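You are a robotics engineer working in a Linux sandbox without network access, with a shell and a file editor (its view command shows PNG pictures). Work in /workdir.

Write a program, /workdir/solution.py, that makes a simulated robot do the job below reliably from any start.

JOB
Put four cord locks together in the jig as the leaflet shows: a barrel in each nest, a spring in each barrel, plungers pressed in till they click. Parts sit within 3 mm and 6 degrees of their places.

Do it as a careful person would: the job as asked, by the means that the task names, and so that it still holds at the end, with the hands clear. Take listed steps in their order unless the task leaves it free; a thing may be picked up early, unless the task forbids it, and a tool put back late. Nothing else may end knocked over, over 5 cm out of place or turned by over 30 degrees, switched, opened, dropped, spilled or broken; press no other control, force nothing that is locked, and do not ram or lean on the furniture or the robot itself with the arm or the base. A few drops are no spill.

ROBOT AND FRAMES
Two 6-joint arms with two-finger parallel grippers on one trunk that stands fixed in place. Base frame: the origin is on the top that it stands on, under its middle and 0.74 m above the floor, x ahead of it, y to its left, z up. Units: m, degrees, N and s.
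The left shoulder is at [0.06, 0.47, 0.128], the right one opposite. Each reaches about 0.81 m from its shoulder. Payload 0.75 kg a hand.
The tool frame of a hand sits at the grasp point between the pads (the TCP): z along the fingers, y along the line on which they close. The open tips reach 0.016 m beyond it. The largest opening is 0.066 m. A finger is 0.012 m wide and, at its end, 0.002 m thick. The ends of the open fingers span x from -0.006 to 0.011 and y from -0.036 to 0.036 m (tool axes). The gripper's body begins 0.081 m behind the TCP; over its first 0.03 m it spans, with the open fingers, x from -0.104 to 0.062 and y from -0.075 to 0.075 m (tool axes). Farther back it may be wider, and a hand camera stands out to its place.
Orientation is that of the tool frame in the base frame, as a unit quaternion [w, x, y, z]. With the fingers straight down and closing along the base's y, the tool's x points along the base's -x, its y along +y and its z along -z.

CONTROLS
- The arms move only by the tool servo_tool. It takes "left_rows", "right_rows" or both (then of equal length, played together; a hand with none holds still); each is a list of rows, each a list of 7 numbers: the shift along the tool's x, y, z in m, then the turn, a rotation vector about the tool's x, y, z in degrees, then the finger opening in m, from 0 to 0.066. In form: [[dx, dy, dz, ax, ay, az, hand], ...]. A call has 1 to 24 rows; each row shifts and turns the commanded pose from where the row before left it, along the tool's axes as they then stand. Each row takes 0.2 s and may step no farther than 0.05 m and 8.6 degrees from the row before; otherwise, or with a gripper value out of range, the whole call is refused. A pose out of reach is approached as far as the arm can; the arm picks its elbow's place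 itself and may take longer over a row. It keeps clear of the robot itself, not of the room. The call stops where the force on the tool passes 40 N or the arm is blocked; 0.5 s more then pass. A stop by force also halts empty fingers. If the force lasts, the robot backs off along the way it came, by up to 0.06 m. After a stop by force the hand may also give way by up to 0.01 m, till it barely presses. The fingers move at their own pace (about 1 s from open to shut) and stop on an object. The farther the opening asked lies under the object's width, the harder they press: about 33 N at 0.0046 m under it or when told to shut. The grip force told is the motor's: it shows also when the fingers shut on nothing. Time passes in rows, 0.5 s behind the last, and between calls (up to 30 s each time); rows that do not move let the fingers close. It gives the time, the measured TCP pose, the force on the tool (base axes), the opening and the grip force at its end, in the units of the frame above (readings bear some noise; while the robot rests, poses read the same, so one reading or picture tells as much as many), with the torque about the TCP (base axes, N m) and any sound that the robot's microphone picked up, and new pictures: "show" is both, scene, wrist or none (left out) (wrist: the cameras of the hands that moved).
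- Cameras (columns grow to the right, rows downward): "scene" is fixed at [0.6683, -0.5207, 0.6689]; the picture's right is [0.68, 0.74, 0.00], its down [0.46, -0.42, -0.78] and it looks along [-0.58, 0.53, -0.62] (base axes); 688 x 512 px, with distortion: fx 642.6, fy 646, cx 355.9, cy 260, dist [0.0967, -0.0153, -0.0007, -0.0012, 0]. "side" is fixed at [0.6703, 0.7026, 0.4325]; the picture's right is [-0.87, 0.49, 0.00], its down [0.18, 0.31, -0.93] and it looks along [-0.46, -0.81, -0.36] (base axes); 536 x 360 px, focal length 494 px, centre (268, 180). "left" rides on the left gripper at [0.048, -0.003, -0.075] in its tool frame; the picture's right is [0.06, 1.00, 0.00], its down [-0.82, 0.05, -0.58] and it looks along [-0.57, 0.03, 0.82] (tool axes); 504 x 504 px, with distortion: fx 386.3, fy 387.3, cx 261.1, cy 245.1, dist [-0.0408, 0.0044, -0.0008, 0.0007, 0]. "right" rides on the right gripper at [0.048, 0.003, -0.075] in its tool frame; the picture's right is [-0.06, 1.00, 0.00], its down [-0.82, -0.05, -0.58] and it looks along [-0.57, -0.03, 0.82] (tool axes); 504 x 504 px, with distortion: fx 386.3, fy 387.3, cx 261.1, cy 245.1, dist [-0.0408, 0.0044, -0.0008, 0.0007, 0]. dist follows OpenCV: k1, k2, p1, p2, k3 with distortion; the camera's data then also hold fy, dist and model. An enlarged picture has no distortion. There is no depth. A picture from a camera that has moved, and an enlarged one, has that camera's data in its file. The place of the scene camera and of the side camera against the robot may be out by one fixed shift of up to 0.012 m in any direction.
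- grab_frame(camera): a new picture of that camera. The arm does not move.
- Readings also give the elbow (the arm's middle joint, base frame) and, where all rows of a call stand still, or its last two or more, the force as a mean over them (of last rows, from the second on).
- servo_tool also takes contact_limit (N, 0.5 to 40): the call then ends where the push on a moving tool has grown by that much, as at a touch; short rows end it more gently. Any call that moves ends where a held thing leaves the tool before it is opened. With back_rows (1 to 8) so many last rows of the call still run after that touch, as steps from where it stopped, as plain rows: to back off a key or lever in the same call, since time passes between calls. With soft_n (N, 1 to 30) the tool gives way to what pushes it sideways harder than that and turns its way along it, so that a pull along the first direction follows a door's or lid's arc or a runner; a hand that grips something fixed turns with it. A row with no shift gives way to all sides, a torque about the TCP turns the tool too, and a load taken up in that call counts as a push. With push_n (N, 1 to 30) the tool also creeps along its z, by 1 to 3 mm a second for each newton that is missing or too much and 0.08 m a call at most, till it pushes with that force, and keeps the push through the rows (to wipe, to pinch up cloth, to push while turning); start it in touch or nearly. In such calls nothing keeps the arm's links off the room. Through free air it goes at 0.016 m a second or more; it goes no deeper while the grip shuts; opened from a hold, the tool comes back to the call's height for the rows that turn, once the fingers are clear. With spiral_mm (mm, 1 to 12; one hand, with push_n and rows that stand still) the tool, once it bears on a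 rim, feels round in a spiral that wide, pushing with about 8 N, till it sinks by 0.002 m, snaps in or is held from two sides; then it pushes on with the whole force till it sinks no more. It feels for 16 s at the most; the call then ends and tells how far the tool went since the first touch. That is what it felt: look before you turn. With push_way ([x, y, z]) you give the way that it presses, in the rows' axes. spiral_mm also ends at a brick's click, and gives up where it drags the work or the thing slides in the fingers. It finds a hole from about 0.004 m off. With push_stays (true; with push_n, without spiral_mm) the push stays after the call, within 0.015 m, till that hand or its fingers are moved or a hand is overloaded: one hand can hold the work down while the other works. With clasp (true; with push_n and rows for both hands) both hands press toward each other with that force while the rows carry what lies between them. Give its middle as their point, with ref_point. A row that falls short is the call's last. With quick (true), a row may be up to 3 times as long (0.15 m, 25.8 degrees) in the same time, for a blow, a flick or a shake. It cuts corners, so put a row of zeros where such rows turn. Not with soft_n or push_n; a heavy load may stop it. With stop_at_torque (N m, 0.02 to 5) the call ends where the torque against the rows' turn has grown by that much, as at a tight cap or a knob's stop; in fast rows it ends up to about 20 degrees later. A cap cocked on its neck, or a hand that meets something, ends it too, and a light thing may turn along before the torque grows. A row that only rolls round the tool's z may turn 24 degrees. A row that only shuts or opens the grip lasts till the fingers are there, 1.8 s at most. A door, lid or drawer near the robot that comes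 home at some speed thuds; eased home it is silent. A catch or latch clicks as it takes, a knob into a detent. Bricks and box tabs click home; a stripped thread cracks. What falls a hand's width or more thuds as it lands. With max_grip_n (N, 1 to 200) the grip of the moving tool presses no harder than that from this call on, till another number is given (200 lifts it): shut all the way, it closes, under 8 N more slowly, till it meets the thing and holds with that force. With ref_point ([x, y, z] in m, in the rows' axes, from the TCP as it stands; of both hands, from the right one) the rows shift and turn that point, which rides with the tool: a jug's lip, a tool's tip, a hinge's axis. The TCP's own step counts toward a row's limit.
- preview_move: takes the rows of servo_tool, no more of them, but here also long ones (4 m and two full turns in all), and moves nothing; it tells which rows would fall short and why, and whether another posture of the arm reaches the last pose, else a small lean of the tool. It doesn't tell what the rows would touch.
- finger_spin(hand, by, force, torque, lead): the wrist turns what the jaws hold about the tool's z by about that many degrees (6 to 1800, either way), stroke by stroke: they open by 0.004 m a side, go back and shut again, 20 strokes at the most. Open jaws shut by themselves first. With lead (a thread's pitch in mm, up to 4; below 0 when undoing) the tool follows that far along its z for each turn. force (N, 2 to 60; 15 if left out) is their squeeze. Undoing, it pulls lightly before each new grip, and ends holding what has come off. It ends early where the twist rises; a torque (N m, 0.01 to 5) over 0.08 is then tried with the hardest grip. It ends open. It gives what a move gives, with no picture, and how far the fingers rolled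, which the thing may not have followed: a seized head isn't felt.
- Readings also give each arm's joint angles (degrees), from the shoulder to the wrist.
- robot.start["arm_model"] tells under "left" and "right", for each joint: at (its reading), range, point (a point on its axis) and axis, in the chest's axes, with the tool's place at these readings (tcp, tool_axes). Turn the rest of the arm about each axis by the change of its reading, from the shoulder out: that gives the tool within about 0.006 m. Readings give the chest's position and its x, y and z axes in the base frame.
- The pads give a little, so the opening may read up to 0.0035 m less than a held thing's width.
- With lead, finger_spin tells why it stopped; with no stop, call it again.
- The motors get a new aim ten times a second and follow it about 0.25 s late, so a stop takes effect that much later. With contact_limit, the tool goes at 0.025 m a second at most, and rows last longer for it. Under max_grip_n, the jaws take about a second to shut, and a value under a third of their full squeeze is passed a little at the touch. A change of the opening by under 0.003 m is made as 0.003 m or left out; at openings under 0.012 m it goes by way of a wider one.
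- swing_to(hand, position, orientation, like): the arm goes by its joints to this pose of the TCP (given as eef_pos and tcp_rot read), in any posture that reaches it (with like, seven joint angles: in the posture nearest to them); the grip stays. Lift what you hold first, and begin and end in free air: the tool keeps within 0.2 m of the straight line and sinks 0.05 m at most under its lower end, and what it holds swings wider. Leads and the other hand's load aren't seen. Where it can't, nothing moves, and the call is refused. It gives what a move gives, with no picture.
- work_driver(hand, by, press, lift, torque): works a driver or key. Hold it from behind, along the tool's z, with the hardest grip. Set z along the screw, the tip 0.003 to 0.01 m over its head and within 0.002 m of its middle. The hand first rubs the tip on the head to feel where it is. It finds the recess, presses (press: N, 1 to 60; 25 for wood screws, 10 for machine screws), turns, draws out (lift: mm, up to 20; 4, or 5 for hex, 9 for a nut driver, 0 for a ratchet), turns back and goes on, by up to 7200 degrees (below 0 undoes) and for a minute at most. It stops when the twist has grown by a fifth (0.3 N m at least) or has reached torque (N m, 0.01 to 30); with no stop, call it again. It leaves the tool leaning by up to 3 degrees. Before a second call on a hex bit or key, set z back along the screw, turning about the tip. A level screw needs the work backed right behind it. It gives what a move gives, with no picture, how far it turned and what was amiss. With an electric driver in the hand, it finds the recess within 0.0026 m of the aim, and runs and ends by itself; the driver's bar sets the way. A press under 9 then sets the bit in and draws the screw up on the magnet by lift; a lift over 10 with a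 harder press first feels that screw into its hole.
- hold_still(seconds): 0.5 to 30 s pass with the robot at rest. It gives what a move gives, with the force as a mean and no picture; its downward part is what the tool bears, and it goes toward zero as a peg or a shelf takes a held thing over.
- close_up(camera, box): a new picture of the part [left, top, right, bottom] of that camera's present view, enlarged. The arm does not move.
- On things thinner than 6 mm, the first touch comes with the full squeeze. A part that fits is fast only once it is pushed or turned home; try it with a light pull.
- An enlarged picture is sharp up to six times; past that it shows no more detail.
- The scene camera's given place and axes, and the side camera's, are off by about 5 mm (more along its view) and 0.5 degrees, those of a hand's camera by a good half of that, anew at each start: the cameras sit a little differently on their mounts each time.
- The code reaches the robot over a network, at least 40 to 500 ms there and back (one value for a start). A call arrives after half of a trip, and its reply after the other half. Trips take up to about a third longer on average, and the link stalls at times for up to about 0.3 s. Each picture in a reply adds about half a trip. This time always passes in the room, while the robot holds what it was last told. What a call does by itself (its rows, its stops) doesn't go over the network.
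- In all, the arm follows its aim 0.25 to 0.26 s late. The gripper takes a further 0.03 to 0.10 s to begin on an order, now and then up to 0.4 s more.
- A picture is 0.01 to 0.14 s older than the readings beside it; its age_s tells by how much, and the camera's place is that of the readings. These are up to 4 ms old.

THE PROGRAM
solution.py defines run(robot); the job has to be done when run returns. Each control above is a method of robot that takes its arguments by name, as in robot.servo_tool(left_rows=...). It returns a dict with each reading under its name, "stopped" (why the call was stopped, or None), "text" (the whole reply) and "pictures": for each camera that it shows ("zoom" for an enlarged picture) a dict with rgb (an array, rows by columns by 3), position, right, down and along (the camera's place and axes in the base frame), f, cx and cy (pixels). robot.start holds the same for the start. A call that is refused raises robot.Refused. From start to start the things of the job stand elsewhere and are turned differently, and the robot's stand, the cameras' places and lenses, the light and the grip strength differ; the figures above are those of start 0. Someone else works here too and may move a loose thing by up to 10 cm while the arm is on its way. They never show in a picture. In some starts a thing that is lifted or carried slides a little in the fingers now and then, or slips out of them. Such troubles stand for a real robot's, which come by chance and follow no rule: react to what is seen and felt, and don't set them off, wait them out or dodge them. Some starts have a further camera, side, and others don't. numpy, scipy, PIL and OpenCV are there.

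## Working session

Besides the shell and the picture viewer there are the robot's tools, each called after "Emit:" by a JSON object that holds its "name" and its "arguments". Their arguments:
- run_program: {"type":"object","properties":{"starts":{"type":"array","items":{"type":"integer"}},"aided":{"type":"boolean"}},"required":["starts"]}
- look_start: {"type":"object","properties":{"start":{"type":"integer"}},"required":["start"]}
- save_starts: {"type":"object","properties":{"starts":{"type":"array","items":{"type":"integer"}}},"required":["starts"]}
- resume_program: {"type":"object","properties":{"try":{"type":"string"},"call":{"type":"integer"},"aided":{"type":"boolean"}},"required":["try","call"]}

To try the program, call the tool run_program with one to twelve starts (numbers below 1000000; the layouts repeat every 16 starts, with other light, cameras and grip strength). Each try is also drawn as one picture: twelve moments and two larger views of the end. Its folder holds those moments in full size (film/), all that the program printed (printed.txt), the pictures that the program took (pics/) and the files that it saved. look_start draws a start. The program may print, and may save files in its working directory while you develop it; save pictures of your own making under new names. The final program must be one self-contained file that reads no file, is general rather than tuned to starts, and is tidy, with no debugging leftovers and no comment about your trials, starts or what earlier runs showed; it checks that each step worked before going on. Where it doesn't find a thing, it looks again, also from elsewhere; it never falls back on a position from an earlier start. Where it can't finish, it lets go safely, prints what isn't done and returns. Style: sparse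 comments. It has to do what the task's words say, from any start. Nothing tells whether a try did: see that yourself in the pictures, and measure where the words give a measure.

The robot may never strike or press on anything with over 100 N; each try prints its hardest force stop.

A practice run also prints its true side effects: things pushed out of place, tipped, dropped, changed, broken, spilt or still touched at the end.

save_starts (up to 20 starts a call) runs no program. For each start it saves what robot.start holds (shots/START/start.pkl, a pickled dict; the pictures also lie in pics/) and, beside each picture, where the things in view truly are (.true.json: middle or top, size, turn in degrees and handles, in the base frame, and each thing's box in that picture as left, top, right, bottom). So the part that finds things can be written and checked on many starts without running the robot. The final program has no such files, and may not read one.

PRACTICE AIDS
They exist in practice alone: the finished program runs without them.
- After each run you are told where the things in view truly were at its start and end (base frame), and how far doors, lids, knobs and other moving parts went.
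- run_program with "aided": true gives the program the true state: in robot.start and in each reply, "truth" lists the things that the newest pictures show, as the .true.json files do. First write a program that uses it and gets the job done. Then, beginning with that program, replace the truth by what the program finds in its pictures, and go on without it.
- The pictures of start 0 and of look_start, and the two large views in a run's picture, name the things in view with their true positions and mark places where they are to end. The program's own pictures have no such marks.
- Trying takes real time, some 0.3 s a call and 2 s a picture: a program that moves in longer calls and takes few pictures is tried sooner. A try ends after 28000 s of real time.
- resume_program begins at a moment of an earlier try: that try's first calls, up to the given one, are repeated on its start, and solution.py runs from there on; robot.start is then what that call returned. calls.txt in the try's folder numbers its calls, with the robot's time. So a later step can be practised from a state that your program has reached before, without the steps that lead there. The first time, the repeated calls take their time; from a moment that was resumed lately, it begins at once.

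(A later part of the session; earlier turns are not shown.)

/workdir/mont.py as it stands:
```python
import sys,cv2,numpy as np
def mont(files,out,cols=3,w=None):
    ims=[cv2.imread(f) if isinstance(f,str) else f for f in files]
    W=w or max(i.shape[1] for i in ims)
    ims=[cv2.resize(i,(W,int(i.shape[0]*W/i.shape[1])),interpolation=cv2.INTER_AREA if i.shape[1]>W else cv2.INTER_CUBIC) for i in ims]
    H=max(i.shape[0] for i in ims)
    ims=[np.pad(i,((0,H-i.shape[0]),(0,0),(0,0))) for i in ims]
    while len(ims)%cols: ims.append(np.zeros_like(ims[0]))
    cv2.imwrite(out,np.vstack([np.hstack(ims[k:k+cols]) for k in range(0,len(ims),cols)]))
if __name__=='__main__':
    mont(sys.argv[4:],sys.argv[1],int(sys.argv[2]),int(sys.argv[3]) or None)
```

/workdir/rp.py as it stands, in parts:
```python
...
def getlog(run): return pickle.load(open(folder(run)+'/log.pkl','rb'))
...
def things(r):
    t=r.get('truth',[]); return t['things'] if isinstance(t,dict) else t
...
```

```bash
cd /workdir; for s in 0 1 2 5; do echo "== $s"; grep -vE "^   " runs/011_start$s/notes.txt | sed 's/  */ /g' | grep -v "^grip" | cut -c1-120 | tr '\n' ';' | cut -c1-1500; echo; done; cat > tmp/leaf.py <<'E'
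from rp import *
import sys
for run in sys.argv[1:]:
    last=None
    for n,(nm,k,r) in enumerate(getlog(run)):
        if isinstance(r,str): print('refused',n,r); continue
        if r.get('stopped'): print(run,n,'stopped',r['stopped'])
        for t in things(r):
            if t['name']=='leaflet':
                c=(t['centre'],t['yaw'])
                if last is None or c!=last[1]: print(run,'leaflet',last and last[0],n,c)
                last=(n,c)
E
./py tmp/leaf.py 011_start2 011_start5 011_start1 011_start0
```

```text
== 0
fill barrel 0 [0.29 1.88 0.43 0.9 ];insert barrel 0 0.7376 0.31;fill barrel 1 [1.88 0.76 0.32];insert barrel 1 0.7141 0.3931;fill barrel 2 [1.76 0.78];insert barrel 2 -0.3835 7.8606;fill barrel 3 [1.72];insert barrel 3 0.5652 8.2746;fill spring 0 [0.42 0.67 0.55 0.62];insert spring 0 24.0528 0.4284;fill spring 1 [0.38 0.17 0.24];insert spring 1 37.8525 0.627;TROUBLE the spring did not go in;insert spring 1 25.0105 0.6981;fill spring 2 [0.35 0.25];insert spring 2 24.6996 0.6864;fill spring 3 [0.49];insert spring 3 21.2614 0.6617;fill plunger 0 [0.49 0.74 5.2 0.42];insert plunger 0 26.5892 0.6188;pressed snap;fill plunger 1 [0.53 0.56 5.54];insert plunger 1 31.9504 19.8207;TROUBLE the plunger did not go in;insert plunger 1 33.8152 22.1921;TROUBLE the plunger did not go in;insert plunger 1 30.5062 21.7513;TROUBLE the plunger did not go in;insert plunger 1 37.8204 21.8648;TROUBLE the plunger did not go in;insert plunger 1 29.8072 22.7601;TROUBLE the plunger did not go in;insert plunger 1 35.0682 23.6631;TROUBLE the plunger did not go in;insert plunger 1 33.9694 24.3123;TROUBLE the plunger did not go in;insert plunger 1 26.5813 23.7392;TROUBLE stopped in row 2 (left hand): the force on the tool passed its limit at 43 N (the readings are from after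 the st;insert plunger 1 21.4183 22.0652;pressed False;fill plunger 2 [0.43 5.48];insert plunger 2 21.0083 1.0367;pressed snap;fill plunger 3 [5.54];insert plunger 3 21.6664 24.4184;pressed snap;

== 1
fill barrel 0 [ 0.74 4.7 1.41 12.97];insert barrel 0 -0.2632 0.6406;fill barrel 1 [ 4.5 0.99 12.54];insert barrel 1 0.9242 15.9104;fill barrel 2 [ 5.12 12.54];insert barrel 2 -0.8484 24.2247;fill barrel 3 [12.55];TROUBLE the barrel is not where it was seen;fill barrel 3 [];fill barrel 3 [];TROUBLE stopped in row 12 (left hand): the arm was blocked (upper arm on something outside); the commanded pose is now t;fill barrel 3 [];fill barrel 3 [9.45];TROUBLE the barrel is not where it was seen;fill barrel 3 [];fill barrel 3 [];fill barrel 3 [];fill barrel 3 [9.44];TROUBLE the fingers did not get down round the barrel;fill barrel 3 [9.29];TROUBLE no room to take the barrel;

== 2
fill barrel 0 [ 1.12 10.01 0.81 12.93];insert barrel 0 0.829 0.5244;fill barrel 1 [8.56 8.58 1.54];insert barrel 1 -0.6171 7.0676;fill barrel 2 [8.46 8.38];insert barrel 2 -0.2274 23.4554;fill barrel 3 [8.89];insert barrel 3 2.8661 19.3207;fill spring 0 [0.69 0.11 5.17 0.31];insert spring 0 24.198 3.2413;fill spring 1 [6.03 0.39 1. ];insert spring 1 25.0345 0.301;fill spring 2 [5.46 0.87];insert spring 2 36.0338 8.1918;TROUBLE the spring did not go in;insert spring 2 24.4646 5.5008;fill spring 3 [5.81];insert spring 3 24.9592 21.5498;fill plunger 0 [0.65 0.44 0.54 0.72 inf];insert plunger 0 20.7778 0.0781;pressed snap;fill plunger 1 [0.71 0.23 0.18 inf];insert plunger 1 35.7683 1.1972;TROUBLE the plunger did not go in;insert plunger 1 20.7673 1.1873;pressed snap;fill plunger 2 [0.35 inf];insert plunger 2 36.4292 0.5763;TROUBLE the plunger did not go in;insert plunger 2 22.0551 0.9989;pressed snap;fill plunger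 3 [inf];fill plunger 3 [inf];fill plunger 3 [inf];fill plunger 3 [inf];fill plunger 3 [inf];fill plunger 3 [inf];fill plunger 3 [inf];fill plunger 3 [inf];fill plunger 3 [inf];fill plunger 3 [inf];

== 5
fill barrel 0 [7.46 0.77 2.57 9.09];insert barrel 0 0.7721 0.4723;fill barrel 1 [7.68 2.91 9.31];TROUBLE the hand did not get over the barrel;fill barrel 1 [7.28 8.91 2.61];insert barrel 1 0.6396 7.3324;fill barrel 2 [7.28 8.91];TROUBLE no room to take the barrel;fill barrel 2 [8.76 inf];TROUBLE the barrel is not where it was seen;fill barrel 2 [inf];fill barrel 2 [inf];fill barrel 2 [inf];fill barrel 2 [inf];fill barrel 2 [inf];fill barrel 2 [inf];fill barrel 2 [inf];fill barrel 2 [inf];

011_start2 leaflet None 0 ([0.389, 0.012, 0.133], -86.0)
011_start2 leaflet 442 445 ([0.384, 0.022, 0.133], -86.0)
011_start2 leaflet 496 498 ([0.387, 0.009, 0.133], -87.0)
011_start5 leaflet None 0 ([0.328, -0.008, 0.133], -92.0)
011_start5 leaflet 40 41 ([0.321, 0.012, 0.133], -94.0)
011_start1 leaflet None 0 ([0.447, 0.153, 0.133], -79.0)
011_start1 159 stopped stopped in row 12 (left hand): the arm was blocked (upper arm on something outside); the commanded pose is now the measured one
011_start0 leaflet None 6 ([-0.168, -0.028, 0.133], 87.0)
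011_start0 434 stopped stopped in row 2 (left hand): the force on the tool passed its limit at 43 N (the readings are from after the stop); the commanded pose is now the measured one
```

```bash
cd /workdir && f(){ sed 's/  */ /g' runs/011_start$1/notes.txt | awk -v a="$2" -v n=$3 'index($0,a)==1&&!s{s=1} s&&n-->0'; }; f 0 "fill spring 1" 32; echo; f 0 "fill plunger 0" 75;  echo; f 2 "fill plunger 1" 22
```

```text
fill spring 1 [0.38 0.17 0.24]
 lower 16.8 0.0 [-0.06 0.2 -0.18 -0.25 0.25] [-0.8 3. 5.3] False
 lower 13.2 0.4 [-0.32 0.08 -0.41 -0.24 0.26] [0.2 2.6 6.1] False
 lower 8.3 0.8 [ 0.98 0.76 0.18 0.11 -0.06] [0.2 1. 6.2] False
 lower 4.4 -0.0 [ 0.43 -0.46 0.18 0.13 -0.16] [-0.1 1.6 5.8] False
 lower 0.3 -0.0 [ 0.19 -0.89 0.18 0.14 -0.14] [0.3 2.6 7. ] False
grip spring 0.0112 0.0126 0.3704 [ 0.3 0.81 0.19 -0.07 0.09 0.26]
 load 0.6741 [-0.02 -0.03 0.44 -0.02 -0.2 0. ] 0.9034 [-1.12 -0.12 3.05 -0.02 0.56 0. ]
 lower 15.1 0.0 [-0.34 0.77 -0.26 -0.11 -0.04] [1.6 9.1 3.6] False
 lower 13.8 0.8 [ 0.39 -0.33 -0.03 -0. -0.04] [-0.6 -3.3 -0.6] False
 lower 13.7 2.0 [ 0.49 -0.33 -0.03 -0. -0.03] [0.6 0.8 2.9] False
 lower 13.4 4.4 [ 0.48 -0.23 -0.15 0.11 -0.03] [0.5 4.5 5.9] False
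insert spring 1 37.8525 0.627
TROUBLE the spring did not go in
 load 0.93 [-0.04 -0.06 0.09 0.04 0.04 0. ] 0.93 [-0.08 -0.07 0.15 0.06 0.1 0. ]
 lower 15.6 0.0 [ 0.18 0.02 0.03 -0.13 -0.19] [0.7 3.5 6.1] False
 lower 12.6 -0.2 [ 0.21 0.2 0.03 -0.13 -0.18] [0.6 1.5 4.2] False
 lower 11.4 -0.7 [ 0.29 1.01 -0.32 -0.02 -0.16] [-0.1 2. 5.9] False
 lower 9.2 0.5 [ 0.54 -0.1 0.14 -0.02 -0.16] [0.5 3.7 5.4] False
 lower 6.9 0.8 [-0.04 -0.51 0.14 -0.03 -0.15] [-0.4 3.8 5.3] False
 lower 4.0 1.0 [ 0.18 0.38 0.14 -0.03 -0.14] [0.3 3.7 6.1] False
 lower 0.5 0.6 [-0.4 -0.73 -0.09 0.08 0.11] [0.4 5.1 5.7] False
insert spring 1 25.0105 0.6981
fill spring 2 [0.35 0.25]
 lower 16.3 0.0 [-0.25 0.54 -0.35 -0.21 -0.28] [-1. 2.4 7.4] False
 lower 11.3 0.4 [-0.66 -0.33 0.22 0.01 0.2 ] [-0.4 -1.7 4.1] False
 lower 7.3 -0.6 [ 0.1 0.98 0.21 -0. 0.21] [0. 1.7 5.8] False
 lower 3.4 -0.6 [-0.46 0.58 -0.25 -0.02 0.12] [-0.1 2.6 7. ] False
 lower 0.5 -0.5 [-0.29 0.08 -0.37 -0.02 0.02] [0.2 2.7 6.5] False
grip spring 0.011 0.0126 0.1571 [ 0.18 -0.07 0.47 0.37 0.14 -0.01]
 load 0.8884 [ 0.06 -0.06 -0.29 0.19 -0.16 -0. ] 0.9125 [ 0.24 -0.01 -0.66 0.38 -0.46 -0. ]
 lower 13.0 0.0 [-0.55 1.36 -0.34 -0.1 0.1 ] [0.2 4.9 6.3] False

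fill plunger 0 [0.49 0.74 5.2 0.42]
 lower 17.5 0.0 [ 0.84 0.59 -0.08 0.11 0.07] [ 2.8 -1.4 5.7] False
 lower 14.1 0.4 [ 0.36 -0.1 0.03 0.11 0.07] [ 1. -1.2 6.3] False
 lower 10.4 1.1 [ 0.28 -0.47 0.03 0.1 0.06] [ 0.7 -2. 7. ] False
 lower 5.8 1.4 [ 0.78 0.67 -0.08 0.1 0.06] [-0.6 -1.8 6.5] False
 lower 1.3 0.8 [ 0.21 -0.21 -0.08 0.09 0.05] [-1.2 0.9 6.6] False
 lower 0.4 0.3 [-0.18 -0.81 0.15 -0.02 0.05] [ 0.1 -0.9 5.3] False
grip plunger 0.0196 0.021 0.1427 [ 0.29 1.21 0.25 -0.27 0.13 -0.16]
 load 0.7961 [-0.44 0.02 -0.03 -0.09 -0.11 -0.25] 0.8018 [-0.46 0.02 0. -0.14 -0.12 -0.43]
 lower 16.4 0.0 [ 0.3 1.27 -0.25 0.04 -0.02] [ 1.5 -17.6 3.5] False
 lower 11.6 -4.5 [ 0.18 -0.16 0.21 0.04 -0.03] [ 1.9 -18.6 3. ] False
 lower 11.1 -6.8 [-0.43 -1.05 0.55 -0.07 -0.03] [ 1.7 -16. 3.6] False
 lower 7.5 -4.8 [-0.13 0.7 0.09 0.04 -0.03] [ 2.2 -17.7 2.7] False
 lower 7.4 -5.9 [-0.04 0.11 0.32 0.05 -0.03] [ 2.7 -14.5 3.5] False
 lower 7.6 -3.5 [-0.43 1.11 0.09 -0.07 0.08] [-2.9 19.3 -4. ] False
 lower 9.0 -0.8 [-0.73 0.46 -0.25 -0.08 0.09] [-3.6 26.4 -3.2] False
 lower 7.1 3.1 [-0.44 0.29 -0.14 -0.08 0.09] [ 0.4 -1.4 4.4] False
 lower 6.1 3.7 [ 0.05 -0.5 0.09 -0.07 0.08] [ 0.8 -7. 5.7] False
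 lower 5.1 5.2 [ 1.05 0.31 -0.14 0.27 0.08] [-0.3 2. 2.8] False
insert plunger 0 26.5892 0.6188
 lower 11.4 0.0 [ 0.49 0.21 -0.02 0.04 0.08] [-0.6 -0.6 7. ] False
 lower 11.1 -3.2 [ 0.29 -0.58 0.32 0.04 0.07] [ 1.5 -15.9 17. ] False
 lower 11.3 -0.5 [ 0.29 -0.06 0.44 -0.07 0.19] [-3. 15.7 6.1] False
 lower 11.4 2.7 [ 0.49 0.11 -0.02 0.04 -0.04] [-1.4 4.4 11.3] False
 lower 11.2 5.8 [0.4 0.43 0.21 0.04 0.07] [-1.9 13.5 10.5] False
 lower 11.2 8.6 [0.4 0.53 0.21 0.04 0.07] [ 0.4 -1.5 18.1] False
 lower 11.1 11.6 [ 0.29 0.41 -0.14 0.04 -0.04] [-2.8 19. 14. ] False
 lower 11.0 14.5 [ 0.29 0.41 -0.14 0.04 -0.04] [-1.7 2.2 20.2] False
 lower 10.0 17.4 [ 0.58 -0.28 -0.02 0.04 -0.04] [ 0. -16.1 27.7] snap
pressed snap
fill plunger 1 [0.53 0.56 5.54]
 lower 17.3 0.0 [ 0.53 1.33 0.02 -0.02 -0.32] [ 0.8 -1.6 5.8] False
 lower 12.4 0.7 [ 0.12 -0.11 0.03 0.09 0.02] [ 1.7 -1.8 7. ] False
 lower 9.2 -0.1 [-0.2 -0.36 0.03 0.09 0.13] [ 1.1 -0.3 5.7] False
 lower 5.2 0.7 [0.38 0.52 0.03 0.09 0.13] [ 1.7 -1.4 6.5] False
 lower 0.7 0.7 [ 0.08 0.48 -0.09 -0.03 0.13] [0.7 1.1 5.1] False
grip plunger 0.0196 0.021 0.0697 [-0.49 -0.55 0.19 0.2 0.03 -0.01]
 load 0.6518 [ 0.34 -0.21 0.26 0.06 -0.13 -0.16] 0.7527 [ 1.68 0.29 -0.13 0.06 -19.64 -0.27]
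 load 0.7759 [ 0.53 0.07 -1.5 0.03 -0.06 -0.02] 0.7934 [ 0.67 0.09 -1.87 0.16 -0.33 -0.15]
 lower 15.2 0.0 [ 5.47 -0.82 0.13 0.03 0. ] [-0.2 3.9 4.4] False
 lower 13.1 -0.1 [ 4.66 -1.59 0.24 -0.08 0.02] [0.1 1. 4.6] False
 lower 11.2 0.3 [ 4.49 -1.57 0.3 0.03 0.37] [ 2.4 -8. 9.1] False
 lower 10.6 0.9 [ 4.4 -0.56 0.09 0.16 0.22] [-1.5 3. 5.5] False
 lower 10.4 2.8 [ 4.33 -0.56 0.09 0.16 0.22] [ 2.5 -8.4 11.8] False
 lower 10.5 5.1 [ 4.34 -0.56 0.13 0.16 -0. ] [ 1.4 -5.9 14.2] False
insert plunger 1 31.9504 19.8207
TROUBLE the plunger did not go in
 load 0.7306 [ 0.35 0.11 -0.99 0.04 -0.09 -0.01] 0.8829 [-2.1 -0.11 -1.88 0.07 -2.12 -0.36]
 lower 18.1 0.0 [ 6.96 1.05 -0.1 -0.03 0.07] [ 0.1 -1.2 3.7] False
 lower 14.7 -0.9 [ 5.88 1.28 -0.44 0.1 0. ] [-1.6 4.9 4.2] False
 lower 12.6 -1.8 [ 4.78 -1.29 0.41 0.11 -0.19] [ 1.7 -5.7 6.8] False
 lower 12.2 -1.4 [ 4.91 -1.1 0.52 0.44 -0.17] [-1.4 7.1 5.6] False
 lower 12.2 0.7 [ 4.82 -1.1 0.39 0.33 -0.08] [-1.6 5.4 7.2] False
 lower 12.2 3.2 [ 4.82 -0.89 0.26 0.22 0.01] [-1.7 6.1 8.1] False
 lower 12.3 5.7 [ 5.04 -0.69 0.24 0.08 0.12] [-2. 4.9 10.3] False
insert plunger 1 33.8152 22.1921
TROUBLE the plunger did not go in
 load 0.8185 [-0.65 -0.13 1.69 0.05 0.1 -0.11] 0.8575 [-0.84 -0.13 2.04 0.08 -0.04 -0.22]
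 lower 19.6 0.0 [ 6.6 -0.14 -0. -0.15 0.05] [ 0.9 -3.5 5.7] False
 lower 17.2 -0.3 [ 6.2 0.48 -0.12 -0.02 0.03] [ 1.1 -3. 5. ] False
 lower 14.1 -0.2 [ 5.25 0.62 0.02 -0.02 -0.06] [ 1.6 -3.5 5.8] False
 lower 10.8 -0.8 [ 4.13 0.34 -0.19 0.09 -0.22] [0. 3. 4.2] False
 lower 10.6 -1.6 [ 4.23 -0.46 0.04 0.21 -0.18] [-1.3 3.1 8. ] False
 lower 10.3 0.7 [ 4.3 -0.46 -0. 0.21 0.04] [-0.1 -0.5 10.6] False
 lower 10.1 2.9 [ 4.13 -0.76 0.09 0.21 0.18] [ 3.8 -8.2 16.8] False
 lower 9.0 5.2 [ 3.44 -0.94 0.31 0.1 0.22] [ 1.7 -4. 14.1] False
insert plunger 1 30.5062 21.7513
TROUBLE the plunger did not go in
 load 0.902 [-0.69 -0.29 -0.18 -0.04 -0.25 0.14] 0.8753 [-1.59 0.14 -3.79 0.07 -1.82 -0.03]
 lower 17.3 0.0 [ 5.86 -0.46 0.05 -0.12 -0.23] [ 7. -21. 0.] False
 lower 13.9 -1.0 [ 5.62 1.09 0.08 -0.01 0.23] [ 6.2 -22.2 -0.6] False
 lower 14.1 -1.9 [ 5.69 0.69 0.3 -0.01 0.28] [-0.6 1.1 -5.8] False
 lower 14.2 0.8 [ 5.27 1. 0.19 -0.24 0.26] [-0.7 2.2 -4.9] False
 lower 16.3 3.4 [ 6.05 0.67 0.16 -0.12 -0.21] [ 0.3 1.3 -1.1] False
insert plunger 1 37.8204 21.8648

fill plunger 1 [0.71 0.23 0.18 inf]
 lower 18.8 0.0 [-0.55 0.16 -0.04 -0.08 -0.03] [0. 1.8 6.9] False
 lower 14.8 0.4 [-0.27 -0.79 -0.04 -0.1 0.11] [0. 3. 6.3] False
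 lower 10.1 0.4 [-0.26 -0.63 0.18 -0.11 -0.1 ] [0.4 1.4 6.2] False
 lower 6.2 -0.2 [ 0.08 0.57 0.17 0.23 -0.09] [-1.1 2.9 5.7] False
 lower 2.8 -0.2 [ 0.01 0.34 -0.41 0.2 -0.05] [-0.8 2.7 5.5] False
 lower -1.3 0.5 [-0.1 -0.76 0.17 -0.16 -0.04] [ 1.2 -1. 3.7] False
grip plunger 0.0195 0.021 0.6522 [ 0.1 0.85 -1.44 -0.17 0.16 0.04]
 load 0.6788 [-0.34 -0.01 0.38 -0.07 0.42 -0.24] 0.6933 [ 1.28 0.13 -2.12 0.06 -20.43 -0.5 ]
 lower 17.3 0.0 [-0.95 -0.07 -0.12 0.06 -0.01] [ 1.3 11.3 3.1] False
 lower 14.9 -0.2 [-0.02 -0.95 -0. 0.06 0. ] [ 1. 11.1 3. ] False
 lower 14.8 -0.1 [-0.04 -0.36 -0.23 -0.07 0.01] [ 0.4 10.3 3.5] False
 lower 14.5 2.3 [ 0.67 -0.55 -0.11 0.05 0.01] [-0.1 -4.8 -0.1] False
 lower 14.3 4.5 [ 0.18 -1.06 0. -0.06 0.01] [ -1.4 -10.7 -1.5] False
insert plunger 1 35.7683 1.1972
TROUBLE the plunger did not go in
 load 0.7215 [-0.08 -0.04 0.16 0.02 0.13 -0.17] 0.7193 [-0.14 -0.04 0.28 0.02 0.19 -0.31]
 lower 19.2 0.0 [-1.23 0.48 -0.23 0.07 -0.12] [0.1 3.7 5.9] False
 lower 15.8 0.3 [0.31 0.09 0.13 0.06 0.35] [ 0.6 -1.9 3.2] False
 lower 13.6 -0.7 [ 0.73 0. 0.25 -0.05 0.14] [0.4 3.6 5.9] False
 lower 10.5 -0.4 [ 0.56 -0.35 0.12 -0.06 -0.29] [-0.4 3.3 5.1] False
 lower 8.6 -1.0 [ 0.37 0.47 -0.1 -0.07 -0.05] [0.3 3.3 5.9] False
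```

```bash
cd /workdir && wc -l src/*.py && ls
```

```text
   92 src/a_geom.py
  121 src/b_shape.py
  171 src/c_view.py
   36 src/d_kin.py
  214 src/e_arm.py
  102 src/f_room.py
  116 src/g_parts.py
  189 src/h_job.py
  224 src/i_work.py
 1265 total
__pycache__
an1.py
an2.py
build.sh
devlib.py
dv.py
errmodel.py
errs.py
fitfing.py
fitjig.py
fitparts.py
geo0.py
lags.py
lib.py
mkdata.py
mont.py
pics
py
rec.py
rp.py
runs
shots
solution.py
src
start0
tmp
tri.py
tri2.py
```

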